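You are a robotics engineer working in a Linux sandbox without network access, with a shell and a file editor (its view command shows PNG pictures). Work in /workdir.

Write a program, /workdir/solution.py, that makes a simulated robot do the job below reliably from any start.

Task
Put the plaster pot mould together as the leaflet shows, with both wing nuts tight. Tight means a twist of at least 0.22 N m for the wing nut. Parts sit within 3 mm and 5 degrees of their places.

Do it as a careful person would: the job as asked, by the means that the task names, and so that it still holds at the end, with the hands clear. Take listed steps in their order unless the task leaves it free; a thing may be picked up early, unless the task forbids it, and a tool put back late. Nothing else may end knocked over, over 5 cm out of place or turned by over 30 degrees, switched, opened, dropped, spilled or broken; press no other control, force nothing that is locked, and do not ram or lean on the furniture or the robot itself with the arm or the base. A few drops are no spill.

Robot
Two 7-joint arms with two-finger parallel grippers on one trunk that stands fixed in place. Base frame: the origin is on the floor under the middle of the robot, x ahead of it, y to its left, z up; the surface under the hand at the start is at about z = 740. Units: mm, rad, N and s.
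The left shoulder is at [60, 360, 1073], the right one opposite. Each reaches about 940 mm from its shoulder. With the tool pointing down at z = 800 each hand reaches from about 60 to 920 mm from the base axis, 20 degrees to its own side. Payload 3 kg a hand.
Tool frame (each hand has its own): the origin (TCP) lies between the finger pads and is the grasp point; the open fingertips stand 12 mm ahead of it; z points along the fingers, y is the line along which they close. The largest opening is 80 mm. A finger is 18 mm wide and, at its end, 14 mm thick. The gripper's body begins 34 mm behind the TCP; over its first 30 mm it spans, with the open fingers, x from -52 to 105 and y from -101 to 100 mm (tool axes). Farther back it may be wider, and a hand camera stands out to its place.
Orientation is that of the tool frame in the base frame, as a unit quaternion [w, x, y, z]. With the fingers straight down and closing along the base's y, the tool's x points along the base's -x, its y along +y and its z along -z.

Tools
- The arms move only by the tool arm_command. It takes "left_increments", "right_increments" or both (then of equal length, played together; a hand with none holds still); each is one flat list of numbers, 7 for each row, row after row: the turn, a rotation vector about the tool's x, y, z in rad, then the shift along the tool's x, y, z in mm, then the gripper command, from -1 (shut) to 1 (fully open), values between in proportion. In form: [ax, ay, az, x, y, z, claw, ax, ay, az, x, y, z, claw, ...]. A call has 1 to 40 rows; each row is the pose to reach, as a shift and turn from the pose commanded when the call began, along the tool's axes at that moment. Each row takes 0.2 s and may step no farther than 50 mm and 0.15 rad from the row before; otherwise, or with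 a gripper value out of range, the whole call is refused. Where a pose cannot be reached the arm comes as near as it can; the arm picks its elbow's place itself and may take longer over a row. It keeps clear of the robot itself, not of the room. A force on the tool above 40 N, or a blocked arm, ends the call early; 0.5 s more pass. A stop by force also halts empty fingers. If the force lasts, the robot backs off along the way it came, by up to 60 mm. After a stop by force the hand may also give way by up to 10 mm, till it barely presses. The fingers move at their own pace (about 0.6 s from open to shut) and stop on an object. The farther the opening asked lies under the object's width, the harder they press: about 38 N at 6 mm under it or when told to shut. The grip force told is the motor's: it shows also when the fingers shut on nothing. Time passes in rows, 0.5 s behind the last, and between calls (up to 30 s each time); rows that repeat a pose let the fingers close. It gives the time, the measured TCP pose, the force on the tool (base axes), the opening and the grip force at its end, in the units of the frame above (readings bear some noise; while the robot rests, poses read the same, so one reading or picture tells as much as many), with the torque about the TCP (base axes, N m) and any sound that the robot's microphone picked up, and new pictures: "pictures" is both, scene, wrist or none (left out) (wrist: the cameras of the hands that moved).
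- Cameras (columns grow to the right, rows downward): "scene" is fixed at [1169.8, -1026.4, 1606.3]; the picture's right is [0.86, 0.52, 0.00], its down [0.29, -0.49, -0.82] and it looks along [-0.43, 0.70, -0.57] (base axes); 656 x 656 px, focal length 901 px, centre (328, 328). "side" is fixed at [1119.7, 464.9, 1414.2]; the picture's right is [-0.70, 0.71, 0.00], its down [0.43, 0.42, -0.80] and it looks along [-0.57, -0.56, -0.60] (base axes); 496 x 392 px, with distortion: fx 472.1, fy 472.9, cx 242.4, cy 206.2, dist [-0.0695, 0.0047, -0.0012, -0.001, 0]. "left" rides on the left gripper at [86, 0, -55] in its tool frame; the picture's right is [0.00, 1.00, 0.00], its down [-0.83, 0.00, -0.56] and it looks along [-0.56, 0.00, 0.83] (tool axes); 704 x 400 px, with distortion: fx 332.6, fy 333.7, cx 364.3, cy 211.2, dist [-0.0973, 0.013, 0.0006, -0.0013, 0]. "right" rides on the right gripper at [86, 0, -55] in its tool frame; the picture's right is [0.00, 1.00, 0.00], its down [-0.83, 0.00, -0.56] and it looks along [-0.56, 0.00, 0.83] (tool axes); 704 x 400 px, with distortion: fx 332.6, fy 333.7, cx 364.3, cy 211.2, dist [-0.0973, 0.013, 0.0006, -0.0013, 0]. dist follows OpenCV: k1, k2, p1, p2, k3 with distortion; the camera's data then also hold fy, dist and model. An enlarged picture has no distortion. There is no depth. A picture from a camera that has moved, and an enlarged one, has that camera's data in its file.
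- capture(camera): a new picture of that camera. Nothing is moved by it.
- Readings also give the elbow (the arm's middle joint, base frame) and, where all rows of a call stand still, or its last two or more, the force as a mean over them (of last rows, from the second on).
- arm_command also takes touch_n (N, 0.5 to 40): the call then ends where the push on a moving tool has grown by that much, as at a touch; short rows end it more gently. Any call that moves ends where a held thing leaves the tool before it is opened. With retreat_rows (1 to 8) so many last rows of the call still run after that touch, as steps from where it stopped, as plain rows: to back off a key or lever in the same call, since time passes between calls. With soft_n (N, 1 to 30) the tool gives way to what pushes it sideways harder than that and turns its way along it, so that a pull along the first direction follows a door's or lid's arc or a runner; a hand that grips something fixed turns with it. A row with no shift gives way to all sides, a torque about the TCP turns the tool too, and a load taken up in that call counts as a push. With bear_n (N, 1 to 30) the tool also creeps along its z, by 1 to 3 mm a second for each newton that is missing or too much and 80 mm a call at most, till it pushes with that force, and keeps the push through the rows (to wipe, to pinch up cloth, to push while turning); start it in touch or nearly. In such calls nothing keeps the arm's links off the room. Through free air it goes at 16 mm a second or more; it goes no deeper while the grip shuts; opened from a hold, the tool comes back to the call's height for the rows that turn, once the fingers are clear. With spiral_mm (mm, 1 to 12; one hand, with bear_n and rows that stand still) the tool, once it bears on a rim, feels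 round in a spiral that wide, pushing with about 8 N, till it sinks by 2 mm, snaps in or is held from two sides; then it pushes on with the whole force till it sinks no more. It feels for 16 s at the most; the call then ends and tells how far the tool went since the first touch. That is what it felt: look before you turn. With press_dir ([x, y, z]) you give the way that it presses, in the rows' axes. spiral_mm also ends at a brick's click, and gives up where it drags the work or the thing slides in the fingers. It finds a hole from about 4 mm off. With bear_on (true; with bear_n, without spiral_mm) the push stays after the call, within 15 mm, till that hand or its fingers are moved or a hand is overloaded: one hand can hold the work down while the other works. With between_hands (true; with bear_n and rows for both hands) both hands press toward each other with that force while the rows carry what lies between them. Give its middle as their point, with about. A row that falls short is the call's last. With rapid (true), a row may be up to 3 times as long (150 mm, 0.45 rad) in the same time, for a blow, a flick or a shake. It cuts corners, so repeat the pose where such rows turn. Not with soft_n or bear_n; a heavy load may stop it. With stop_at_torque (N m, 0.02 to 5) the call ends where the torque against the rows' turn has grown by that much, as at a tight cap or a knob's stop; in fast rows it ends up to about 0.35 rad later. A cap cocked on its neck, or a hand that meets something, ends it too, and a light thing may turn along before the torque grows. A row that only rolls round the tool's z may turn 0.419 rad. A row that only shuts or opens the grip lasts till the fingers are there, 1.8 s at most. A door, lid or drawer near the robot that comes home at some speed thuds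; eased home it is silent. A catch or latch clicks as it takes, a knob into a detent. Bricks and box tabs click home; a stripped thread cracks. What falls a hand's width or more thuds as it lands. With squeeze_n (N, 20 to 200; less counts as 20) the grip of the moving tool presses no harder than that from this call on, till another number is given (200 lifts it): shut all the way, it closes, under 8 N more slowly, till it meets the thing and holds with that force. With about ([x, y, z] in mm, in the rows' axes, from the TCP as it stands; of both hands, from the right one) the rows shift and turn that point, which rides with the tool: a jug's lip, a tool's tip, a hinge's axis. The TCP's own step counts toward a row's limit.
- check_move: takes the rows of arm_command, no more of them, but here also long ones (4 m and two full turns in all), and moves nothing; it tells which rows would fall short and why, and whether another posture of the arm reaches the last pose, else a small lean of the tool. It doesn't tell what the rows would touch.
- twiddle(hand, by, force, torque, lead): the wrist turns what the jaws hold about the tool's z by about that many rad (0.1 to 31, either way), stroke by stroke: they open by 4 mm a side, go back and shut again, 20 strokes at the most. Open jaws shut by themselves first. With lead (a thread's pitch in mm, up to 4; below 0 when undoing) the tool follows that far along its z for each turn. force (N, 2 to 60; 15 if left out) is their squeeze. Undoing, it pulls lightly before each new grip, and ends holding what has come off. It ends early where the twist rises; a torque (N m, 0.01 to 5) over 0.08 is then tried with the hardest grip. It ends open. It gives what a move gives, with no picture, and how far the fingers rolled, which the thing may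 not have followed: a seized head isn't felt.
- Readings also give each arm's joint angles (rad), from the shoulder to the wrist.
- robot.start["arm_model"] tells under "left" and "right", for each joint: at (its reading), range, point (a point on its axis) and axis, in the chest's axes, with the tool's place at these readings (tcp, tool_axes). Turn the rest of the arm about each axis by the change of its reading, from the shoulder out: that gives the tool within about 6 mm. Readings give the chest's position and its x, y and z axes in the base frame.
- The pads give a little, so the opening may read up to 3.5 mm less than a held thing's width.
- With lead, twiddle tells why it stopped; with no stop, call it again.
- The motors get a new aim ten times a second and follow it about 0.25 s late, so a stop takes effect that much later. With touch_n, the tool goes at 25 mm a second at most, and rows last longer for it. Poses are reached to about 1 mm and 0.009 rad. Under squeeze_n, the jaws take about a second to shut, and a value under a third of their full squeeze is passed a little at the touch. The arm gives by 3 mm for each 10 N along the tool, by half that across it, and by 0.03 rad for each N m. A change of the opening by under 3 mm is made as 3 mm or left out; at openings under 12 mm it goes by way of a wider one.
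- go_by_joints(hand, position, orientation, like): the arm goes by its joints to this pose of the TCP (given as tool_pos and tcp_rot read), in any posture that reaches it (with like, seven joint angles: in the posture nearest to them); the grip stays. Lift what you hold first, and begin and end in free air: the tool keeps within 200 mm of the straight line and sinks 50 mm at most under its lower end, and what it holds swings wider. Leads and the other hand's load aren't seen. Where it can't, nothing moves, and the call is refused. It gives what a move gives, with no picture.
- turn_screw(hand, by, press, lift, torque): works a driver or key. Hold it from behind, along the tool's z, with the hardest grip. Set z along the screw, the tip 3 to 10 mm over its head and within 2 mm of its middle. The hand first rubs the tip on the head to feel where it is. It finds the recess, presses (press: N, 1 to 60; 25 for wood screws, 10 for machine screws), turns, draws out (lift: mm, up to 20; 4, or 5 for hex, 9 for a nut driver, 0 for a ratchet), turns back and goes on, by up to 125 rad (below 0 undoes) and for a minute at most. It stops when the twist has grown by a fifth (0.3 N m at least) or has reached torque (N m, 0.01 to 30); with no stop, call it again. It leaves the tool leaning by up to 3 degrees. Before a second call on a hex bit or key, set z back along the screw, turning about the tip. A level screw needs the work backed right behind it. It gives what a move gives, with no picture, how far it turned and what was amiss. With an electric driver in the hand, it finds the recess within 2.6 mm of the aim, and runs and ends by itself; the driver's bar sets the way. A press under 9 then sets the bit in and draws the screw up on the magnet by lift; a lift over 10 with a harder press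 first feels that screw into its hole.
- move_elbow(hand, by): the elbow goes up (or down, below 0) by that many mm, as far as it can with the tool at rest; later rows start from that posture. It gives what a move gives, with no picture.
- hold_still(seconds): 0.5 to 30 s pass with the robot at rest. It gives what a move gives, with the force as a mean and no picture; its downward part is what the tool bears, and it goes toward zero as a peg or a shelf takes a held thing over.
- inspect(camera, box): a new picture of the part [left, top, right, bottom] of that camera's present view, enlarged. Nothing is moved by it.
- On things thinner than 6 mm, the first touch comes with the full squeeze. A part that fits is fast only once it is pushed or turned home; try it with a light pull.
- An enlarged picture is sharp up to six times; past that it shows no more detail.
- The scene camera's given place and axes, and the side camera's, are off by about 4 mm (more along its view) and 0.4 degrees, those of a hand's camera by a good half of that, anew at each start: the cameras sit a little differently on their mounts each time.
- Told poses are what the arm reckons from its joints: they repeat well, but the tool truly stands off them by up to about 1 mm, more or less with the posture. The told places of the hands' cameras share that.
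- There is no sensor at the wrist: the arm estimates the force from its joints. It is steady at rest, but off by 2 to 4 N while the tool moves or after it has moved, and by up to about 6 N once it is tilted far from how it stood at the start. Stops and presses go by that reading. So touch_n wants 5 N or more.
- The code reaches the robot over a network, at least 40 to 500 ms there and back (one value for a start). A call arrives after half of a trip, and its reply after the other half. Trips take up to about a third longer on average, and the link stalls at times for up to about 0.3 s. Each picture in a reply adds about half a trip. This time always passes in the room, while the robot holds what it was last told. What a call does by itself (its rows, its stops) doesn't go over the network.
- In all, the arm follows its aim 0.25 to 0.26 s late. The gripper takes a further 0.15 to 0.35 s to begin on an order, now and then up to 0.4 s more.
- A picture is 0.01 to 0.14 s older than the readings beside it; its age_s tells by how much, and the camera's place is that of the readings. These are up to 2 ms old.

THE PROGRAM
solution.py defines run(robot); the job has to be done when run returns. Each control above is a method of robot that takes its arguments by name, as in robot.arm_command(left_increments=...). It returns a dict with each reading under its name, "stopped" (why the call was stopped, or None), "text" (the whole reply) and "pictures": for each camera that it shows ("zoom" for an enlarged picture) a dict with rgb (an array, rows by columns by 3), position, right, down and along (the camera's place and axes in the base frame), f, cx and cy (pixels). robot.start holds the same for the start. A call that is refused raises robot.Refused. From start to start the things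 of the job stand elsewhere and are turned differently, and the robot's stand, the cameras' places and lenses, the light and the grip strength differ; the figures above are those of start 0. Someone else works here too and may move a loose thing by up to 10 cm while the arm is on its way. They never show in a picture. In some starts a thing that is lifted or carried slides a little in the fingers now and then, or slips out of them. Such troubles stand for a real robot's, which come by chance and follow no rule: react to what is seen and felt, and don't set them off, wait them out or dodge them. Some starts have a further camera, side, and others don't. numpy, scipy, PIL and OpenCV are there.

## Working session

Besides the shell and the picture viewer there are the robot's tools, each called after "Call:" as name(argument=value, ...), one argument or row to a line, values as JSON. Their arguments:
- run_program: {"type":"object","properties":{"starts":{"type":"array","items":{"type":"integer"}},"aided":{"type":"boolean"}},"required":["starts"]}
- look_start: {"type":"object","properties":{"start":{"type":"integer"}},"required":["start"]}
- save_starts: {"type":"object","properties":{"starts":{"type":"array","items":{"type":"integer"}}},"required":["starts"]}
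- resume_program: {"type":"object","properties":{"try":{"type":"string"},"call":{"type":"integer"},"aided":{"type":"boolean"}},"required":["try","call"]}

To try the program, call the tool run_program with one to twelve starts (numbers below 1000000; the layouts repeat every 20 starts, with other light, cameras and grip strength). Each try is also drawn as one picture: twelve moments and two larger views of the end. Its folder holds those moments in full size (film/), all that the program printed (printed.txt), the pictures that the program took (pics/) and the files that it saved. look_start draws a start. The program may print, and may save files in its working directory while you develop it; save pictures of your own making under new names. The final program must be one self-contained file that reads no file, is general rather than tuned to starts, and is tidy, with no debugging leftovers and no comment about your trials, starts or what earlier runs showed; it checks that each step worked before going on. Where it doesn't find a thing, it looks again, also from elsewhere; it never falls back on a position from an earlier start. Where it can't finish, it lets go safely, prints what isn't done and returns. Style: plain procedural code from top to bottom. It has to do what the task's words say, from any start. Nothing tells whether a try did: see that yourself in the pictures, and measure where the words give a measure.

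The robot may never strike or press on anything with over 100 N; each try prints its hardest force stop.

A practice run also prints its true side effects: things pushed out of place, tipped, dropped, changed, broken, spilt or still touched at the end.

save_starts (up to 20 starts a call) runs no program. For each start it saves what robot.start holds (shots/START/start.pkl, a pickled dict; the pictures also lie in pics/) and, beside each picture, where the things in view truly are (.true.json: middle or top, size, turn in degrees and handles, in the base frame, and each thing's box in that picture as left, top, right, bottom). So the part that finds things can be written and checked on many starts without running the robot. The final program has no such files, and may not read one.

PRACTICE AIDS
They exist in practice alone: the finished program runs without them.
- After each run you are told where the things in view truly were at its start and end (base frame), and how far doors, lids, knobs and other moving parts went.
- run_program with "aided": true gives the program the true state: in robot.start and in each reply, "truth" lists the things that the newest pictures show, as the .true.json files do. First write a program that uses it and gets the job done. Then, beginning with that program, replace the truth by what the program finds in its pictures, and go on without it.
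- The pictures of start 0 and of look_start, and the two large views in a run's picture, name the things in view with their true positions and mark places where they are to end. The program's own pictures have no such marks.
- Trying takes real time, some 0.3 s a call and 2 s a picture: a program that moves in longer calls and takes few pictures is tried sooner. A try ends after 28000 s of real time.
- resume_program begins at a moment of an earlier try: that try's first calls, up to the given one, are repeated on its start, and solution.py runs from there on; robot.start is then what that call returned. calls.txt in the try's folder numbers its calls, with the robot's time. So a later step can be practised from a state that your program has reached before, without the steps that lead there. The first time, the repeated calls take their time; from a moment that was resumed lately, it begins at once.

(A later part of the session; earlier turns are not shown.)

```bash
cd /workdir; cat src/20_vision.py src/30_robot.py
```

```text
# ---------------------------------------------------------------- fitting models to pictures


def make_view(picture, camera):
    """A picture without distortion, made ready for fitting; camera is its pose."""
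    smooth = cv2.GaussianBlur(picture["rgb"].astype(np.float32), (0, 0), 0.9)
    red, green, blue = cv2.split(np.log(smooth + 8))
    return {"rgb": picture["rgb"], "smooth": smooth, "tint": np.dstack([red - green, blue - green, green]),
            "camera": camera, "f": picture["f"], "middle": np.array([picture["cx"], picture["cy"]]) - 0.5,
            "size": np.array(smooth.shape[1::-1]), "blinds": []}


def pixels_of(view, points):
    local = carry(inverse(view["camera"]), points)
    return view["middle"] + view["f"] * local[..., :2] / np.maximum(local[..., 2:], 1.0)


def inside(view, pixels, margin=3):
    return ((pixels > margin) & (pixels < view["size"] - 1 - margin)).all(-1)


def point_under(view, pixels, height):
    """Where the rays through pixels meet a level plane."""
    flat = (np.asarray(pixels, float) - view["middle"]) / view["f"]
    rays = np.concatenate([flat, np.ones(flat.shape[:-1] + (1,))], -1) @ view["camera"][:3, :3].T
    eye = view["camera"][:3, 3]
    return eye + rays * (height - eye[2]) / np.minimum(rays[..., 2:], -1e-3)


def edges_in_view(model, pose, view, others=(), most=500):
    """The model's edge points that the view shows: points, pixels, normals in the picture, lengths in pixels."""
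    eye = view["camera"][:3, 3]
    local_eye = carry(inverse(pose), eye)
    facing = np.einsum("nij,nj->ni", model["normals"], local_eye - model["points"]) > 0
    chosen = np.flatnonzero(np.where(model["crease"], facing.any(1) | model["cut"], facing[:, 0] != facing[:, 1]))
    chosen = chosen[inside(view, pixels_of(view, carry(pose, model["points"][chosen])))]
    stride = max(1, len(chosen) // most)
    chosen = chosen[::stride]
    chosen = chosen[~hidden_by(model, model["points"][chosen], local_eye)]
    for other, other_pose in [*others, *view["blinds"]]:
        back = inverse(other_pose)
        chosen = chosen[~hidden_by(other, carry(back @ pose, model["points"][chosen]), carry(back, eye))]
    points = carry(pose, model["points"][chosen])
    pixels = pixels_of(view, points)
    along = (pixels_of(view, points + 0.1 * model["tangents"][chosen] @ pose[:3, :3].T) - pixels) * 10
    lengths = np.linalg.norm(along, axis=1) * model["lengths"][chosen] * stride
    return points, pixels, unit(along[:, ::-1] * [1, -1]), lengths


def edge_profiles(view, pixels, normals, reach):
    """The strength of edges that run along the model's, at whole pixels from -reach to reach across them."""
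    across = np.arange(-reach - 1, reach + 2)[None, :, None] * normals[:, None]
    along = normals[:, None, ::-1] * [1, -1]
    strips = []
    for step in (-2, 0, 2):
        grid = (pixels[:, None] + across + step * along).astype(np.float32)
        strips.append(cv2.remap(view["smooth"], grid, None, cv2.INTER_LINEAR, borderMode=cv2.BORDER_REPLICATE))
    mean = sum(strips) / 3
    rise = np.linalg.norm(mean[:, 2:] - mean[:, :-2], axis=2) / 2
    drift = np.linalg.norm(strips[2] - strips[0], axis=2)[:, 1:-1] / 4
    return rise, drift


def edge_peaks(view, pixels, normals, reach):
    """For each edge point the offsets of the picture's edges near it, and how credible each one is."""
    rise, drift = edge_profiles(view, pixels, normals, reach + 1)
    before, here, after = rise[:, :-2], rise[:, 1:-1], rise[:, 2:]
    peak = (here >= before) & (here > after)
    offsets = np.arange(-reach, reach + 1) + np.where(peak, (after - before) / (4 * here - 2 * before - 2 * after + 1e-6), 0)
    aligned = here ** 2 / (here ** 2 + 4 * drift[:, 1:-1] ** 2 + 1e-6)
    return offsets, peak * aligned * here ** 2 / (here ** 2 + 3.0 ** 2)


def fit(model, pose, views, reach, others=(), spread=(20, 20, 20, 0.5, 0.5, 0.5), prior=None):
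    """Moves a model till its edges lie on those of the views.

    reach is how many mm off the pose may be. spread tells how far the result may plausibly lie from
    the prior (the given pose if none), along and about the base axes. Gives the pose and its support.
    """
    prior = pose if prior is None else prior
    stiffness = np.diag(1 / np.square(spread))
    while True:
        centre = carry(pose, model["centre"])
        terms, widest = [], 0
        for view in views:
            points, pixels, normals, lengths = edges_in_view(model, pose, view, others)
            if len(points) < 4:
                continue
            local = carry(inverse(view["camera"]), points)
            scale = view["f"] / local[:, 2:]
            pull = np.column_stack([normals, -(normals * local[:, :2] / local[:, 2:]).sum(1)]) * scale
            pull = pull @ view["camera"][:3, :3].T
            width = float(np.clip(reach * np.median(scale), 3, 60))
            widest = max(widest, width)
            terms.append((np.hstack([pull, np.cross(points - centre, pull)]), np.minimum(lengths, 25) / 25, width,
                          *edge_peaks(view, pixels, normals, int(np.ceil(width)))))
        if not terms:
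            return pose, 0.0
        off = np.concatenate([centre - carry(prior, model["centre"]), rotation_of(pose @ inverse(prior))])
        step = np.zeros(6)
        for narrowing in (0.7, 0.6, 0.5, 0.4, 0.33):
            normal_matrix, right_side = stiffness.copy(), -stiffness @ off
            for jacobian, weights, width, offsets, credit in terms:
                sigma = width * narrowing
                likely = credit * np.exp(-0.5 * ((offsets - (jacobian @ step)[:, None]) / sigma) ** 2)
                best = np.arange(len(likely)), likely.argmax(1)
                weighted = jacobian.T * (weights * likely[best] / sigma ** 2)
                normal_matrix += weighted @ jacobian
                right_side += weighted @ offsets[best]
            step = np.linalg.solve(normal_matrix, right_side)
        pose = shift(step[:3]) @ turn_about(centre, step[3:]) @ pose
        if widest <= 3:
            return pose, support(model, pose, views, others)
        reach *= 0.55


def support(model, pose, views, others=()):
    """The share of the model's visible edges, 0 to 1, on which the views show an edge."""
    found = total = 0.0
    for view in views:
        _, pixels, normals, lengths = edges_in_view(model, pose, view, others)
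        if len(pixels):
            offsets, credit = edge_peaks(view, pixels, normals, 3)
            found += lengths @ (credit * np.exp(-0.5 * (offsets / 1.3) ** 2)).max(1)
            total += lengths.sum()
    return found / (total + 20)


# ---------------------------------------------------------------- the robot

HANDS = ("left", "right")
DOWN = np.diag([-1.0, 1, -1, 1])
cell = {}


def call(control, **arguments):
    """Runs one of the robot's controls and keeps its readings."""
    reply = getattr(cell["robot"], control)(**arguments)
    cell["readings"].update(reply)
    return reply


def tool_pose(hand):
    w, x, y, z = cell["readings"][hand + "_tcp_rot"]
    pose = shift(cell["readings"][hand + "_tool_pos"])
    pose[:3, :3] = Rotation.from_quat([x, y, z, w]).as_matrix()
    return pose


def opening_of(hand):
    return cell["readings"][hand + "_finger_gap"]


def force_on(hand):
    return np.array(cell["readings"][hand + "_wrist_force"])


def rows_through(hand, poses, openings):
    """The rows that lead from where the tool is through these poses."""
    steps = [inverse(tool_pose(hand)) @ pose for pose in poses]
    return [float(n) for step, opening in zip(steps, openings)
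            for n in (*rotation_of(step), *step[:3, 3], np.clip(opening / 40 - 1, -1, 1))]


def play(hand, poses, openings=None, **options):
    """Takes the tool through the poses, one to a row, with an opening for each or the grip left as it is.

    Gives the reason for a stop, if there was one.
    """
    openings = [cell["opening"][hand]] * len(poses) if openings is None else openings
    cell["opening"][hand] = openings[-1]
    for first in range(0, len(poses), 40):
        rows = rows_through(hand, poses[first:first + 40], openings[first:first + 40])
        stopped = call("arm_command", **{hand + "_increments": rows}, **options)["stopped"]
        if stopped:
            return stopped
    return None


def straight(start, goal, step=30.0, turn_step=0.12):
    """Poses on the straight way from start to goal, no farther apart than the steps."""
    change = inverse(start) @ goal
    count = int(np.ceil(max(np.linalg.norm(change[:3, 3]) / step, np.linalg.norm(rotation_of(change)) / turn_step, 1e-3)))
    return [between(start, goal, (i + 1) / count) for i in range(count)]


def glide(hand, goal, step=30.0, rest=1, **options):
    return play(hand, straight(tool_pose(hand), goal, step) + [goal] * rest, **options)


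def rolled(start, angle, step=0.4):
    """Poses that turn the tool about its own z."""
    count = int(np.ceil(abs(angle) / step + 1e-6))
    return [start @ turn(Z * angle * (i + 1) / count) for i in range(count)]


def settle_at(hand, goal):
    """Goes to a pose close by and takes out what the arm is left off it."""
    for _ in range(3):
        glide(hand, goal, step=10)
        off = inverse(tool_pose(hand)) @ goal
        if np.linalg.norm(off[:3, 3]) < 0.3 and np.linalg.norm(rotation_of(off)) < 0.004:
            break


def set_opening(hand, opening, **options):
    play(hand, [tool_pose(hand)] * 2, [opening] * 2, **options)


def take_view(hand, points, margin=4.0):
    """An enlarged picture from the hand's camera that shows these points; None if they are out of its sight."""
    lens = cell["robot"].start["pictures"][hand]
    height, width = lens["rgb"].shape[:2]
    tool = tool_pose(hand)
    camera = tool @ cell["mount"][hand]
    local = carry(inverse(camera), points)
    local = local[local[:, 2] > 15]
    if not len(local):
        return None
    flat = np.clip(local[:, :2] / local[:, 2:], -1.3, 1.3)
    k1, k2 = lens.get("dist", (0, 0))[:2]
    square = (flat ** 2).sum(1, keepdims=True)
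    pixels = [lens["cx"], lens["cy"]] + lens["f"] * flat * (1 + k1 * square + k2 * square ** 2)
    border = margin * lens["f"] / np.median(local[:, 2])
    low, high = np.maximum(pixels.min(0) - border, 0), np.minimum(pixels.max(0) + border, [width, height])
    if (high - low < 8).any():
        return None
    half = np.array([width, height]) / 2 * max(1 / 6, *((high - low) / [width, height]))
    middle = np.clip((low + high) / 2, half, [width, height] - half)
    reply = call("inspect", camera=hand, box=[float(n) for n in (*(middle - half), *(middle + half))])
    view = make_view(reply["pictures"]["zoom"], camera)
    view.update(hand=hand, blinds=fingers_at(tool, opening_of(hand)))
    return view


def told_mount(hand):
    """The camera's pose in the tool frame as the robot tells it at the start."""
    lens = cell["robot"].start["pictures"][hand]
    camera = shift(lens["position"])
    camera[:3, :3] = Rotation.from_matrix(np.column_stack([lens["right"], lens["down"], lens["along"]])).as_matrix()
    return inverse(tool_pose(hand)) @ camera


def calibrate_camera(hand):
    """Finds how the camera really sits on the hand from where it sees the open fingers."""
    tool = tool_pose(hand)
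    views = [take_view(hand, carry(tool, box((-9, 9), (k * 40, k * 55), (-5, 12))), margin=6) for k in BOTH]
    for view in views:
        view["camera"], view["blinds"] = cell["mount"][hand], []
    edges = make_wire([[(x, k * (opening_of(hand) / 2 + y), z) for x, y, z in line] for k in BOTH for line in FINGER_EDGES])
    spread = (2, 2, 2, 0.003, 0.003, 0.003)
    fits = [fit(edges, shift([x, y, z]), views, 2.0, spread=spread, prior=np.eye(4))
            for x in (-3, 0, 3) for y in (-1.5, 1.5) for z in (-3, 0, 3)]
    seen, quality = max(fits, key=lambda result: result[1])
    if quality > 0.5:
        cell["mount"][hand] = inverse(seen) @ cell["mount"][hand]
    return quality
```

```bash
cd /workdir; cat src/35_map.py src/37_search.py
```

```text
# ---------------------------------------------------------------- the map of heights

TABLE = 740.0
MAP_CORNER, MAP_SIZE = np.array([150, -900]), np.array([1000, 1800])
MARGINS = (1, 2, 4, 7, 12)


def tops_of(thing):
    """The map's cells, a millimetre each, that a thing covers, and the height of its top in each."""
    if thing.get("mapped") is not thing["pose"]:
        model, back = MODELS[thing["kind"]], inverse(thing["pose"])
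        corners = carry(thing["pose"], model["corners"])[:, :2] - MAP_CORNER
        low, high = (np.clip(ends, 0, MAP_SIZE).astype(int) for ends in (corners.min(0), corners.max(0) + 2))
        cells = np.mgrid[low[0]:high[0], low[1]:high[1]].reshape(2, -1).T
        above = carry(back, np.column_stack([cells + MAP_CORNER, np.full(len(cells), 1100.0)]))
        enter, leave = spans_of(model, above, -back[:3, 2])
        depth = np.where(leave > enter, enter, 1e3)[:, :model["solids"]].min(1)
        for cut in range(enter.shape[1] - 1, model["solids"] - 1, -1):
            depth = np.where((enter[:, cut] < depth + 0.1) & (leave[:, cut] > depth), leave[:, cut], depth)
        thing.update(mapped=thing["pose"], cells=tuple(cells.T), tops=1100.0 - depth)
    return thing["cells"], thing["tops"]


def heights_of(things):
    """The height in each cell of the table with these things and the clutter on it."""
    heights = cell["clutter"].copy()
    for thing in things:
        cells, tops = tops_of(thing)
        heights[cells] = np.maximum(heights[cells], tops)
    return heights


def height_maps(without=None):
    """For each margin the height of the highest thing within that margin of each cell."""
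    heights = heights_of([thing for thing in cell["things"] if thing is not without])
    maps = {0: heights}
    for margin in range(1, MARGINS[-1] + 1):
        heights = cv2.dilate(heights, cv2.getStructuringElement((cv2.MORPH_RECT, cv2.MORPH_CROSS)[margin % 2], (3, 3)))
        if margin in MARGINS:
            maps[margin] = heights
    return maps


def cells_under(points):
    return tuple((points[..., k] - np.float32(MAP_CORNER[k] - 0.5)).astype(np.int32).clip(0, MAP_SIZE[k] - 1) for k in range(2))


def gaps_under(points, maps, margins):
    """For each margin and each set of points: how high the set is above the map at the least."""
    rows, columns = cells_under(points)
    index = rows * int(MAP_SIZE[1]) + columns
    return np.array([(points[..., 2] - maps[margin].ravel()[index]).min(-1) for margin in margins])


def spread_over(poses, points):
    """The points as each of many poses carries them."""
    poses = poses.astype(np.float32)
    return points.astype(np.float32) @ poses[:, :3, :3].transpose(0, 2, 1) + poses[:, None, :3, 3]


def finger_points(tools, openings):
    one = FINGER["skin"]
    apart = (tools[:, :3, 1] * np.reshape(openings, (-1, 1)) / 2).astype(np.float32)[:, None]
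    return np.hstack([spread_over(tools, one) + apart, spread_over(tools, one * [-1, -1, 1]) - apart])


# ---------------------------------------------------------------- what the arms can do

SHOULDERS = {"left": np.array([60.0, 360, 1073]), "right": np.array([60.0, -360, 1073])}
HANDED = {"left": 1, "right": -1}
UPPER_ARM, FOREARM, ROLL_MIDDLE = 327.0, 393.0, -0.785
ARM_RING = lathe([(62, 0), (44, -44), (1, -62)], sides=8)


def wrists_for(hand, tools):
    """About where the wrist is for each tool pose."""
    along = tools[:, :3, 2]
    behind = tools[:, :3, 3] - 207 * along
    outward = unit((behind - SHOULDERS[hand]) * [1, 1, 0])
    return behind - 88 * unit(outward - along * (outward * along).sum(1, keepdims=True))


def arm_points(hand, tools):
    """Points on the underside of the wrist and the forearm, with the elbow up."""
    wrists = wrists_for(hand, tools)
    toward = unit(SHOULDERS[hand] - wrists)
    stretch = np.linalg.norm(SHOULDERS[hand] - wrists, axis=1, keepdims=True)
    bend = np.arccos(np.clip((stretch ** 2 + FOREARM ** 2 - UPPER_ARM ** 2) / (2 * stretch * FOREARM), -1, 1))
    forearm = toward * np.cos(bend) + unit(Z - toward * toward[:, 2:]) * np.sin(bend)
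    middles = wrists[:, None] + forearm[:, None] * np.linspace(0, FOREARM, 12)[:, None]
    return (middles[:, :, None] + ARM_RING).reshape(len(tools), -1, 3).astype(np.float32)


def rolls_for(hand, tools):
    """For each tool pose the arm's bearing, and about how far the last joint is from the middle of its range."""
    reach = wrists_for(hand, tools) - SHOULDERS[hand]
    bearing = np.arctan2(reach[:, 1], reach[:, 0])
    return bearing, wrapped(HANDED[hand] * (yaw_of(tools @ DOWN) - bearing) - ROLL_MIDDLE)


def effort_of(hand, tools):
    """How awkward each tool pose is for the arm; infinite where it is out of reach."""
    lean = np.arccos(np.clip(-tools[:, 2, 2], -1, 1))
    stretch = np.linalg.norm(wrists_for(hand, tools) - SHOULDERS[hand], axis=1)
    roll = np.abs(rolls_for(hand, tools)[1])
    effort = (lean / 0.6) ** 2 + stretch / 700 + ((stretch - 640).clip(0) / 40) ** 2 + ((roll - 1.5).clip(0) / 0.7) ** 2
    return np.where((lean < 1.2) & (stretch < 708) & (stretch > 300) & (roll < 2.6), effort, np.inf)


def crowding_of(hand, tools, widths, maps, slack=4.5):
    """How near the hand comes to other things at each tool pose and above it; infinite where it would touch."""
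    crowding = np.zeros(len(tools))
    for first in range(0, len(tools), 200):
        some = slice(first, first + 200)
        fingers = np.hstack([finger_points(tools[some], widths[some] + 2 * gap) for gap in (0.5, slack)])
        body = np.hstack([spread_over(tools[some], HAND["skin"]), arm_points(hand, tools[some])])
        tight = np.vstack([gaps_under(fingers, maps, (1, 2, 4)) < np.array([[0.8], [1.2], [1.6]]),
                           gaps_under(body, maps, (4, 7, 12)) < np.array([[4], [7], [12]])])
        crowding[some] = np.where(tight[0] | tight[3], np.inf, np.array([0, 2.0, 1.0, 0, 2.0, 1.0]) @ tight)
    return crowding


def sweep(hand, start, goal, step=35.0, turn_step=0.13):
    """Poses from start to goal in a straight line, turning the way round that the wrist allows."""
    ends = np.array([start, goal])
    bearings, rolls = rolls_for(hand, ends)
    yaws = bearings + HANDED[hand] * (rolls + ROLL_MIDDLE)
    tilts = np.array([turn_onto(-Z, end[:3, 2]) for end in ends])
    turning = abs(yaws[1] - yaws[0]) + np.linalg.norm(tilts[1] - tilts[0])
    count = int(np.ceil(max(np.linalg.norm(goal[:3, 3] - start[:3, 3]) / step, turning / turn_step, 1)))
    shares = [np.array([1 - share, share]) for share in np.linspace(0, 1, count + 1)]
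    return np.array([shift(both @ ends[:, :3, 3]) @ turn(both @ tilts) @ turn(Z * (both @ yaws)) @ DOWN for both in shares])


def lifts_for(hand, tools, opening, load, maps):
    """How far each tool pose must be raised for the hand and its load to pass well over everything."""
    points = [spread_over(tools, HAND["skin"]), arm_points(hand, tools), finger_points(tools, opening)]
    if load is not None:
        points.append(spread_over(tools, load))
    return (16 - gaps_under(np.hstack(points), maps, (12,))[0]).clip(0)


def route(hand, start, goal, opening, load, maps):
    """Poses that go straight up from start, over everything, and straight down to goal; load is points in the tool."""
    ends = np.array([start, goal])
    ends[:, 2, 3] += lifts_for(hand, ends, opening, load, maps)
    way = sweep(hand, *ends)
    fine = np.array([between(a, b, share) for a, b in zip(way, way[1:]) for share in (0, 0.33, 0.67)])
    lifts = lifts_for(hand, fine, opening, load, maps)
    way[:, 2, 3] = np.maximum(way[:, 2, 3], (fine[:, 2, 3] + lifts)[lifts > 0].max(initial=0))
    return straight(start, way[0]) + list(way[1:]) + straight(way[-1], goal)


def within_reach(hand, poses):
    """Asks the robot whether the hand can go through these poses from where it is."""
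    try:
        reply = cell["robot"].check_move(**{hand + "_increments": rows_through(hand, poses, [80] * len(poses))})
    except cell["robot"].Refused:
        return False
    return hand + " hand would fall short" not in reply


# ---------------------------------------------------------------- searching the pictures

# Each kind's colour against the table's, as logarithms of red/green, blue/green and green, and how much it varies.
PLASTER, BOARD = ((0.19, -0.19, 0.45), (0.08, 0.08, 0.25)), ((0.32, -0.41, 0.22), (0.06, 0.07, 0.22))
TINTS = {"table": ((0, 0, 0), (0.09, 0.09, 0.6)), "floor": ((0.3, -0.3, -1.1), (0.2, 0.2, 0.4)),
         "leaflet": ((0.2, -0.2, 0.2), (0.08, 0.08, 0.5)),
         "block board": BOARD, "rail board": BOARD, "base": ((0.42, -0.4, -0.2), (0.06, 0.08, 0.2)),
         "plate": ((-0.33, -0.48, 0.1), (0.14, 0.12, 0.4)), "foot": PLASTER, "side": PLASTER,
         "pin": ((0.35, -0.8, 0.05), (0.15, 0.18, 0.6)), "nut": ((0.14, -0.14, -0.2), (0.12, 0.13, 0.5))}
CONTRARY = {"leaflet": {"table": 2, "floor": 2}, "block board": {"base": 1}, "rail board": {"base": 1, "plate": 1}}

# The turns from upright in which each kind can come to rest, the likeliest first.
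QUARTER = np.pi / 2
RESTS = {"foot": [0 * X, X * QUARTER], "pin": [0 * X, Y * QUARTER, Y * np.pi],
         "side": [0 * X, X * QUARTER, -X * QUARTER, Y * QUARTER, -Y * QUARTER],
         "nut": [0 * X, X * 1.69, Y * 2.11, Y * 0.7, X * np.pi]}


def table_tint(views):
    """The table's colour as one camera sees it."""
    tints = np.vstack([view["tint"][::8, ::8].reshape(-1, 3) for view in views])
    blueness = tints[:, 1] - tints[:, 0]
    return np.median(tints[blueness > np.percentile(blueness, 35)], axis=0)


def resemblance(view, kind):
    """For each pixel how like a kind's its colour is, from 0 to 1."""
    mean, spread = np.array(TINTS[kind], np.float32)
    alike = np.exp(-0.5 * np.square((view["tint"] - cell["tint"][view["hand"]] - mean) / spread).sum(2))
    return np.maximum(alike, (view["smooth"].min(2) > 235) & (TINTS[kind] is PLASTER))


def covered(view, things, border=0):
    """The pixels at which these things are to be seen."""
    mask = np.zeros(view["size"][::-1], np.uint8)
    for thing in things:
        for solid in MODELS[thing["kind"]]["pieces"]:
            corners = pixels_of(view, carry(thing["pose"], solid)).clip(-3e4, 3e4).astype(np.int32)
            cv2.fillConvexPoly(mask, cv2.convexHull(corners), 1)
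    return cv2.dilate(mask, np.ones((2 * border + 1,) * 2, np.uint8)) > 0


def traits_of(view, kind, blur, known):
    """For each pixel: the direction of the edges near it as a doubled angle, how well its colour suits the kind, and 1."""
    across, down = (cv2.Sobel(view["smooth"], cv2.CV_32F, *order, scale=1 / 8) for order in ((1, 0), (0, 1)))
    xx, yy, xy = (across ** 2).sum(2), (down ** 2).sum(2), (across * down).sum(2)
    colour = resemblance(view, kind)
    if kind == "nut":
        colour *= 2 * cv2.GaussianBlur((xx + yy) / (xx + yy + 100), (0, 0), 2)
    for other, weight in CONTRARY.get(kind, {}).items():
        colour -= weight * resemblance(view, other)
    traits = np.dstack([(xx - yy) / (xx + yy + 50), 2 * xy / (xx + yy + 50), colour.clip(-2, 1)]).astype(np.float32)
    traits[covered(view, known, 2)] = 0, 0, -2 * (kind == "leaflet")
    sigma = blur * view["f"] / (view["camera"][2, 3] - TABLE)
    traits = cv2.GaussianBlur(traits, (0, 0), sigma) * [0.6 * sigma + 0.5, 0.6 * sigma + 0.5, 1]
    return np.dstack([traits, np.ones(colour.shape)]).astype(np.float32)


def sample(view, image, points):
    """The image's values where rows of points show, zero where they don't, and their pixels."""
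    lens = np.column_stack([np.eye(3, 2) * view["f"], [*view["middle"], 1]])
    pixels = cv2.perspectiveTransform(np.ascontiguousarray(points, np.float32), lens @ inverse(view["camera"])[:3])
    return cv2.remap(image, pixels, None, cv2.INTER_NEAREST), pixels


def template_of(kind, rest):
    """Points on a resting thing: on the edges it shows from above, just ahead along them, in its colour, not in its colour."""
    pose = standing(kind, rest, [600, 0, TABLE], 0)
    above = {"camera": shift([600, 0, 3000]) @ DOWN, "f": 2260, "middle": np.full(2, 500), "size": np.full(2, 1000), "blinds": []}
    points, _, normals, lengths = edges_in_view(MODELS[kind], pose, above, most=2000)
    chosen = np.searchsorted(np.cumsum(lengths), (np.arange(64) + 0.5) * lengths.sum() / 64)
    groups = [points[chosen], points[chosen] + np.column_stack([normals[chosen, ::-1], np.zeros(64)])]
    heights = np.full(MAP_SIZE, TABLE)
    cells, tops = tops_of({"kind": kind, "pose": pose})
    heights[cells] = np.maximum(tops, TABLE)
    apart = cv2.distanceTransform((heights == TABLE).astype(np.uint8), cv2.DIST_L2, 3)
    raised = (heights > TABLE + BOARD_TOP + 1) & ("board" in kind)
    for region in ((apart == 0) & ~raised, raised | ((apart > 7) & (apart < 9))):
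        spots = np.column_stack([np.argwhere(region) + MAP_CORNER, heights[region]])
        groups.append(spots[np.random.default_rng(0).choice(len(spots), 32)])
    return carry(inverse(pose), np.vstack(groups))


def agreement(poses, template, views, traits):
    """How well the views bear out each pose of a template."""
    points = spread_over(poses, template)
    flat = np.ptp(points[0, :, 2]) < 29
    sums = np.zeros((len(poses), 128, 2), np.float32)
    for view, image in zip(views, traits):
        near = np.flatnonzero(sample(view, image, points[:, :64:8])[0][..., 3].any(1))
        if len(near):
            values, pixels = sample(view, image, points[near])
            x, y = (pixels[:, 64:128, k] - pixels[:, :64, k] for k in range(2))
            along = (values[:, :64, 0] * (y * y - x * x) - values[:, :64, 1] * 2 * x * y) / (x * x + y * y + 1e-6)
            values[:, 64:128, 2], values[:, 64:128, 3] = along.clip(-0.2, 1), values[:, :64, 3]
            sums[near] += values[:, 64:, 2:]
    return sum(weight * part[..., 0].mean(1) / (part[..., 1].mean(1) + 0.4)
               for weight, part in zip((1, 0.7, -0.7 * flat), np.split(sums, (64, 96), axis=1)))


def likely_spots(kind, views, traits, ground, around, within, step):
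    """The spots on the table, a step apart, at which the colours speak most for a thing of the kind."""
    radius = MODELS[kind]["radius"]
    spots = np.stack(np.meshgrid(*(np.arange(-far, far, step) + middle for middle, far in zip(around, within))), -1)
    levels = ground[cells_under(spots)]
    points = np.dstack([spots, levels + min(MODELS[kind]["centre"][2], 15)]).astype(np.float32)
    sums = sum(sample(view, image, points)[0] for view, image in zip(views, traits))
    free = (levels < TABLE + 120) & (cell["clutter"][cells_under(spots)] == TABLE)
    suits, edged = (ndimage.gaussian_filter(free * image / (sums[..., 3] + 0.3), 0.33 * radius / step)
                    for image in (sums[..., 2].clip(0), np.hypot(sums[..., 0], sums[..., 1])))
    if kind in PLACES:
        suits *= (0.1 + edged) * suits / (ndimage.maximum_filter(suits, int(2 * radius / step)) + 1e-6)
    return spots.reshape(-1, 2)[np.argsort(-suits, axis=None)[:900]]


def search(kind, views, known, around=(660, 0), within=(380, 620), tries=8):
    """Poses in which the views show a thing of a kind, apart from the known things; the most credible first."""
    model, loose = MODELS[kind], kind in PLACES
    step = 2.2 + model["radius"] / 22
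    ground = heights_of([thing for thing in known if thing["kind"] not in PLACES or "place" in thing])
    hiding = [thing for thing in known if not loose or thing["kind"] in (*PLACES, "leaflet")]
    if kind == "leaflet":
        views = [dict(view, smooth=np.dstack([60 * resemblance(view, "table")] * 3)) for view in views]
    traits = [traits_of(view, kind, 0.45 * step, hiding) for view in views]
    spots = likely_spots(kind, views, traits, ground, around, within, step)
    under = 0.8 * model["skin"][::len(model["skin"]) // 60] + 0.2 * model["centre"]
    count = int(2.5 * model["radius"] / step) * 2
    poses, scores, templates = [], [], []
    for rarity, rest in enumerate(RESTS.get(kind, [0 * X])):
        template = template_of(kind, rest)
        for yaw in np.arange(count) * 2 * np.pi / count:
            batch = np.tile(standing(kind, rest, np.zeros(3), yaw), (len(spots), 1, 1))
            batch[:, :2, 3] += spots
            batch[:, 2, 3] += ground[cells_under(spread_over(batch, under))].max(1) if loose else TABLE
            poses.append(batch)
            scores.append(agreement(batch, template, views, traits) - 0.04 * rarity)
            templates += [(template, 0.04 * rarity)] * len(spots)
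    poses, scores, found = np.vstack(poses), np.concatenate(scores), []
    middles = spread_over(poses, model["centre"][None])[:, 0]
    for _ in range(tries):
        best = scores.argmax()
        thing = {"kind": kind, "pose": poses[best]}
        showing = [view for view in views if inside(view, pixels_of(view, outline_of(thing))).any()]
        pose, quality = fit(model, poses[best], showing, step, neighbours_of(thing, known), LOOSE if loose else STANDING)
        template, doubt = templates[best]
        found.append((quality + agreement(pose[None], template, views, traits)[0] - doubt, pose))
        near = np.linalg.norm(middles - middles[best], axis=1) < 0.5 * model["radius"] + 5
        twins = np.array(spins_of(poses[best], SPINS[kind]))[:, :3, :3]
        scores[near] -= 0.04
        scores[np.flatnonzero(near)[np.einsum("nij,kij->nk", poses[near, :3, :3], twins).max(1) > 2.5]] = -1
    return sorted(found, key=lambda result: -result[0])


def map_clutter(views):
    """Marks where the views show neither the table nor a known thing as a heap to keep clear of."""
    spots = np.moveaxis(np.mgrid[:MAP_SIZE[0]:2, :MAP_SIZE[1]:2], 0, 2) + MAP_CORNER
    points = np.dstack([spots, np.full(spots.shape[:2], TABLE)]).astype(np.float32)
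    warmth = np.full(spots.shape[:2], np.nan)
    for view in views:
        tint = view["tint"] - cell["tint"][view["hand"]]
        values = sample(view, np.float32(tint[..., 0] - tint[..., 1]) * ~covered(view, cell["things"], 6), points)[0]
        warmth = np.fmin(warmth, np.where(values == 0, np.nan, values))
    labels, count = ndimage.label(ndimage.binary_opening(warmth > 0.25, np.ones((11, 11))))
    heaps = np.isin(labels, 1 + np.flatnonzero(ndimage.mean(np.nan_to_num(warmth), labels, np.arange(count) + 1) > 0.42))
    depth = ndimage.distance_transform_edt(np.kron(ndimage.binary_fill_holes(heaps), np.ones((2, 2))))
    cell["clutter"] = (TABLE + np.minimum(12 + depth, 60) * (depth > 0)).astype(np.float32)
```

```bash
cd /workdir; cat src/40_plan.py src/50_moves.py src/55_survey.py
```

```text
# ---------------------------------------------------------------- planning grips

FINGER_TIP = 12.3

# Where the fingers may hold each kind: the point between them, the line along which they close, the width there,
# how far the fingertips may reach past the point, and what speaks against the place.
HOLDS = {
    "foot": [((x, 0, 13), Y, 58, (4, 8), (x / 45) ** 2) for x in range(-45, 46, 15)]
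            + [((k * 28, y, 11), Z, 22, (4, 8), 0.5) for k in BOTH for y in (-14, 0, 14)],
    "pin": [((0, 0, 21), Y, 12, (-1, 0, 3, 6), 0)],
    "side": [((0, 14.5, 34), Y, 29, (4, 8), 0)]
            + [((k * CAVITY_X, 21.75, 36), Y, 14.5, (4,), 1.5) for k in BOTH]
            + [((k * 49, 14.5, z), Y, 29, (4, 8), 2.0) for k in BOTH for z in (20, 32)]
            + [((k * 30, y, 23), Z, 46, (4, 8), 0.5) for k in BOTH for y in (12, 21)],
    "plate": [((x, 0, 6), Y, 58, (1, 3.8), (x / 25) ** 2) for x in range(-30, 31, 15)],
    "nut": [((0, 0, 5.5), Y, 19, (3.2,), 0), ((0, 0, 17), X, 42.6, (0, 3, 6), 0.5)],
}

# The turns from upright in which a part may be stood on the table between two grips.
STANDS = {"foot": [0 * X, Y * np.pi / 2, -Y * np.pi / 2], "pin": [0 * X, X * np.pi / 2],
          "side": [0 * X, Y * np.pi / 2, -Y * np.pi / 2], "plate": [0 * X], "nut": [0 * X, X * 1.69]}


def gap_between(model, points):
    near = points[((points > model["low"] - 3) & (points < model["high"] + 3)).all(1)]
    return distance_to(model, near).min(initial=3.0)


def grips_on(kind):
    """All tool poses, in a part's own frame, that hold it with the pads alone; with their widths and costs."""
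    if kind not in cell["grips"]:
        model, grips = MODELS[kind], []
        for point, closing, width, bites, cost in HOLDS[kind]:
            for angle in np.arange(48) * np.pi / 24:
                along = turn(closing * angle)[:3, :3] @ (X if closing[2] else -Z)
                for way, bite in ((way, bite) for way in BOTH for bite in bites):
                    tool = shift(point - (FINGER_TIP - bite) * along)
                    tool[:3, :3] = np.column_stack([np.cross(way * closing, along), way * closing, along])
                    fingers = np.vstack([finger_points(tool[None], width + gap)[0] for gap in (1, 9)])
                    if gap_between(model, fingers) > 0 and gap_between(model, carry(tool, HAND["skin"])) > 2.9:
                        grips.append((tool, width, cost + 0.2 * (max(bites) - bite)))
        cell["grips"][kind] = [np.array(column) for column in zip(*grips)]
    return cell["grips"][kind]


def spins_of(pose, count):
    return [pose @ turn(Z * 2 * np.pi * k / count) for k in range(count)]


def likenesses(kind, pose):
    """The poses in which a part can't be told from one in this pose."""
    if kind == "pin":
        level = np.arctan2(pose[2, 1], pose[2, 0])
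        return spins_of(pose @ turn(Z * level), 24 if lean_of(pose) < 0.5 else 2)
    return spins_of(pose, 1 if kind == "side" else 2)


def standing(kind, turned, place, yaw):
    """The pose of a part that is turned from upright and stands with its middle over a place."""
    pose = turn(Z * yaw) @ turn(turned) @ shift(-MODELS[kind]["centre"])
    return shift(place - Z * carry(pose, MODELS[kind]["corners"])[:, 2].min()) @ pose


def holding_costs(poses, grips, widths, maps):
    """For each hand, each pose of a part and each grip on it: what it costs to hold it so."""
    tools = (np.array(poses)[:, None] @ grips).reshape(-1, 4, 4)
    widths = np.tile(widths, len(poses))
    costs = np.array([effort_of(hand, tools) for hand in HANDS])
    for hand, cost in zip(HANDS, costs):
        chosen = np.flatnonzero(np.isfinite(cost))
        cost[chosen] += crowding_of(hand, tools[chosen], widths[chosen], maps)
    return costs.reshape(len(HANDS), len(poses), len(grips))


def free_places(thing, maps):
    """Level places on the table or a board with room for a part, spread out around where it is."""
    size = 2 * int(MODELS[thing["kind"]]["radius"]) + 25
    kernel = np.ones((size, size), np.uint8)
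    highest, lowest = cv2.dilate(maps[0], kernel), cv2.erode(maps[0], kernel)
    spots = np.mgrid[450:821:10, -500:501:10].reshape(2, -1).T
    cells = tuple((spots - MAP_CORNER).T)
    level = (highest[cells] - lowest[cells] < 1.5) & (highest[cells] < TABLE + BOARD_TOP + 3)
    spots = np.column_stack([spots, maps[0][cells]])[level]
    places = []
    for spot in spots[np.argsort(np.linalg.norm(spots - (thing["pose"][:3, 3] + [600, 0, TABLE]) / 2, axis=1))]:
        if len(places) < 16 and all(np.linalg.norm(spot - place) > 65 for place in places):
            places.append(spot)
    return places


def stopovers(thing, turned, maps):
    """Poses in which to stand a part down, turned so from upright: twelve at each free place."""
    return [standing(thing["kind"], turned, place, yaw)
            for place in free_places(thing, maps) for yaw in np.arange(12) * np.pi / 6]


def onward_costs(ends, poses, grips, widths, maps):
    """What it costs to hold a part at each pose by the grips that are best with these costs at the move's other end."""
    lean = np.arccos(np.clip(-(poses[0] @ grips)[:, 2, 2], -1, 1))
    rank = np.where(lean < 1.2, ends.min(0) + (lean / 0.6) ** 2, np.inf)
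    chosen = np.argsort(rank)[:min(24, np.isfinite(rank).sum())]
    costs = np.full((len(HANDS), len(poses), len(grips)), np.inf)
    if len(chosen):
        costs[:, :, chosen] = holding_costs(poses, grips[chosen], widths[chosen], maps) + ends[:, None, chosen]
    return costs


def plan_moves(thing, goals):
    """Ways to take a part to one of its goals, or on toward them by a stopover; the best ones first."""
    kind, maps = thing["kind"], height_maps(without=thing)
    grips, widths, grip_costs = grips_on(kind)
    poses = likenesses(kind, thing["pose"])
    picks = holding_costs(poses, grips, widths, maps) + grip_costs
    seats = holding_costs(goals, grips, widths, maps)
    if kind == "nut":
        seats[:, :, (grips[:, 2, 2] > -0.999) | (widths > 20)] = np.inf
    choices = [(picks.min(1)[:, None] + seats, goals, True)]
    if choices[0][0].min() > 16 and free_places(thing, maps):
        onward = seats.min(1) + grip_costs
        upright = None
        for turned in STANDS[kind]:
            stops = stopovers(thing, turned, maps)
            later = onward_costs(onward, stops, grips, widths, maps).min((0, 2))
            if upright is None:
                upright = np.repeat(later.reshape(-1, 12).min(1), 12) if kind == "pin" else later
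                later = upright
                righting = np.where(grips[:, 2, 2] < -0.4, 10 + grip_costs + (np.arccos(-grips[:, 2, 2].clip(-1, 1)) / 0.6) ** 2, np.inf)
            else:
                later = np.minimum(later, onward_costs(np.array([righting] * 2), stops, grips, widths, maps).min((0, 2)))
            choices.append((onward_costs(picks.min(1), stops, grips, widths, maps) + later[:, None] + 6, stops, False))
    moves = []
    for costs, ends, final in choices:
        for side, end, grip in zip(*np.unravel_index(np.argsort(costs, axis=None)[:40], costs.shape)):
            start = poses[picks[side, :, grip].argmin()]
            moves.append({"cost": costs[side, end, grip], "hand": HANDS[side], "start": start, "grip": grips[grip],
                          "width": widths[grip], "end": ends[end], "final": final})
    return sorted((move for move in moves if np.isfinite(move["cost"])), key=lambda move: move["cost"])


def first_within_reach(moves):
    """The first of the moves whose poses the robot confirms."""
    for move in moves[:60]:
        hand = move["hand"]
        taking, leaving = move["start"] @ move["grip"], move["end"] @ move["grip"]
        over = [shift(Z * 100) @ pose for pose in (taking, leaving)]
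        way = [*sweep(hand, tool_pose(hand), over[0], 150, 0.6), taking, *sweep(hand, *over, 150, 0.6), leaving]
        if within_reach(hand, way):
            return move
    return None


# ---------------------------------------------------------------- moving and looking

PARKED = {hand: shift([470, HANDED[hand] * 500, 1090]) @ DOWN for hand in HANDS}


def middle_of(thing):
    return carry(thing["pose"], MODELS[thing["kind"]]["centre"])


def follow_load(hand):
    """Lets the part that a hand holds go where the hand is."""
    cell["load"]["pose"] = tool_pose(hand) @ cell["grasp"]


def travel(hand, goal):
    """Takes a hand and its load to a pose, over everything on the table and with the other hand out of the way."""
    other = HANDS[hand == "left"]
    if cell["busy"] == other:
        cell["busy"] = None
        travel(other, PARKED[other])
    cell["busy"] = hand
    load = carry(cell["grasp"], MODELS[cell["load"]["kind"]]["skin"]) if cell["load"] else None
    opening = max(opening_of(hand), cell["opening"][hand])
    stopped = play(hand, route(hand, tool_pose(hand), goal, opening, load, height_maps(without=cell["load"])) + [goal])
    if cell["load"]:
        follow_load(hand)
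    return not stopped and np.linalg.norm(tool_pose(hand)[:3, 3] - goal[:3, 3]) < 4


def viewpoints(point, distance, without=None):
    """The hand best placed to look at a point, and two poses from which its camera sees it from different sides."""
    maps = height_maps(without)
    turns = np.array([turn(Z * yaw) @ DOWN @ turn(Y * pitch)
                      for yaw in np.arange(12) * np.pi / 6 for pitch in (-0.1, 0.2, 0.5)])
    pairs = []
    for hand in HANDS:
        cameras = turns @ cell["mount"][hand]
        sights = cameras[:, :3, 2]
        tools = turns.copy()
        tools[:, :3, 3] = point - cameras[:, :3, 3] - sights * distance
        lifts = lifts_for(hand, tools, 80, None, height_maps())
        tools[:, 2, 3] += lifts
        rays = point - sights[:, None] * np.linspace(30, distance, 60)[:, None]
        costs = effort_of(hand, tools) + lifts / 8 + 6 * (gaps_under(rays, maps, (4,))[0] < 0) + (hand != cell["busy"])
        apart = np.arccos(np.clip(sights @ sights.T, -1, 1))
        rolls = rolls_for(hand, tools)[1]
        both = costs[:, None] + costs + 12 * (0.75 - apart).clip(0) + 0.5 * np.abs(rolls[:, None] - rolls)
        first, second = np.unravel_index(both.argmin(), both.shape)
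        pairs.append((both.min(), hand, [tools[first], tools[second]]))
    return min(pairs, key=lambda pair: pair[0])[1:]


def neighbours_of(thing, things=None):
    """The models and poses of the things that may hide parts of this one."""
    return [(MODELS[other["kind"]], shift(-3 * Z * ("board" in other["kind"])) @ other["pose"]) 
            for other in (cell["things"] if things is None else things)
            if other is not thing and np.linalg.norm(middle_of(other) - middle_of(thing))
            < MODELS[other["kind"]]["radius"] + MODELS[thing["kind"]]["radius"] + 50]


def outline_of(thing):
    return carry(thing["pose"], MODELS[thing["kind"]]["corners"])


def refit(thing, views, reach, spread):
    """Fits a thing to the views; its pose is taken over if they bear it out. Gives how well they do."""
    pose, quality = fit(MODELS[thing["kind"]], thing["pose"], [view for view in views if view], reach,
                        neighbours_of(thing), spread)
    if quality > SEEN:
        thing["pose"] = pose
    return quality


def views_of(thing):
    """Two close views of a thing from different sides."""
    hand, tools = viewpoints(middle_of(thing), 150 + 1.3 * MODELS[thing["kind"]]["radius"], thing)
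    cell["opening"][hand] = 80
    views = []
    for tool in tools:
        travel(hand, tool)
        views.append(take_view(hand, outline_of(thing), margin=12))
    return [view for view in views if view]


# ---------------------------------------------------------------- taking and placing

SEEN = 0.38
LOOSE, STANDING = (5, 5, 3, 0.15, 0.15, 0.15), (8, 8, 0.7, 0.003, 0.003, 0.1)


def way_out(tool):
    """The direction nearest to straight up in which the fingers slide off what is between them."""
    return unit(Z - tool[:3, 1] * tool[2, 1])


def widest_opening(hand, tool, width, thing):
    """The opening, as generous as the things around allow, with which to come down on a part."""
    maps = height_maps(without=thing)
    slacks = [slack for slack in (10, 7, 4.5) if width + 2 * slack <= 80]
    crowding = [crowding_of(hand, tool[None], np.array([width]), maps, slack)[0] for slack in slacks]
    return width + 2 * slacks[int(np.argmin(crowding))]


def press_to(hand, goal, force=7.0, step=4.0):
    """Moves gently till the goal or a touch. Gives how far short of the goal the tool is."""
    for _ in range(4):
        before = tool_pose(hand)
        stopped = glide(hand, goal, step, touch_n=force)
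        if not stopped or np.linalg.norm(tool_pose(hand)[:3, 3] - before[:3, 3]) < 1.0:
            break
    return np.linalg.norm(tool_pose(hand)[:3, 3] - goal[:3, 3])


def take(thing, move, views):
    """Grips a part as the move says and lifts it. Tells whether the hand now holds it."""
    hand, width = move["hand"], move["width"]
    grip = inverse(thing["pose"]) @ move["start"] @ move["grip"]
    tool = thing["pose"] @ grip
    cell["opening"][hand] = widest_opening(hand, tool, width, thing)
    if not travel(hand, shift(way_out(tool) * 50) @ tool):
        return False
    view = take_view(hand, outline_of(thing), margin=8)
    if view and refit(thing, [view], 3, (1, 1, 0.7, 0.01, 0.01, 0.02)) < SEEN:
        return False
    note("hover", thing, [view])
    tool = thing["pose"] @ grip
    settle_at(hand, shift(way_out(tool) * 35) @ tool)
    short = press_to(hand, tool)
    if short < 2.5:
        set_opening(hand, 0)
    note("gripped", hand=hand, short=short, width=width)
    if short >= 2.5 or abs(opening_of(hand) - width + 1.5) > 3.5:
        set_opening(hand, min(width + 12, 80))
        glide(hand, shift(way_out(tool) * 50) @ tool_pose(hand), step=15)
        return False
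    cell.update(load=thing, grasp=inverse(tool_pose(hand)) @ thing["pose"], width=width)
    glide(hand, shift(Z * 20) @ tool_pose(hand), step=7, rest=0)
    follow_load(hand)
    return True


def still_held(hand):
    return abs(opening_of(hand) - cell["width"] + 1.5) < 4.5


def let_go(hand):
    """Opens the fingers a little and draws them off the part."""
    tool = tool_pose(hand)
    thing, cell["load"] = cell["load"], None
    set_opening(hand, widest_opening(hand, tool, cell["width"], thing) if cell["width"] > 15 else cell["width"] + 9)
    glide(hand, shift(way_out(tool) * 30) @ tool, step=8, rest=0)


def measure_load(hand, target=None, near=()):
    """Sees in one picture how the part lies in the hand, and where the target is that it goes onto."""
    thing = cell["load"]
    follow_load(hand)
    view = take_view(hand, np.vstack([outline_of(thing), *near]), margin=8)
    quality = refit(thing, [view], 3, (2, 2, 2, 0.05, 0.05, 0.05))
    cell["grasp"] = inverse(tool_pose(hand)) @ thing["pose"]
    note("load", thing, [view], q=quality)
    if target:
        q = refit(target, [view], 2, (1.5, 1.5, 0.5, 0.003, 0.003, 0.01))
        note("target", target, [view], q=q)
    return quality


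# ---------------------------------------------------------------- surveying the table

SURVEY_ROWS = ((490, 0.44), (660, 0.35), (720, -0.05))
TILE = box((-0.72, 0.72), (-0.57, 0.24), (1,)) * 400


def survey_poses(hand, sideways=(420, 140)):
    """Tool poses high above the hand's half of the table, in the order of a round trip."""
    return [shift([x, HANDED[hand] * y, 1060]) @ DOWN @ turn(Y * pitch)
            for y, rows in zip(sideways, (SURVEY_ROWS, SURVEY_ROWS[::-1])) for x, pitch in rows]


def tile_from(hand, tool):
    """A wide view of the table from a tool pose."""
    cell["opening"][hand] = 80
    travel(hand, tool)
    return take_view(hand, carry(tool_pose(hand) @ cell["mount"][hand], TILE), margin=0)
```

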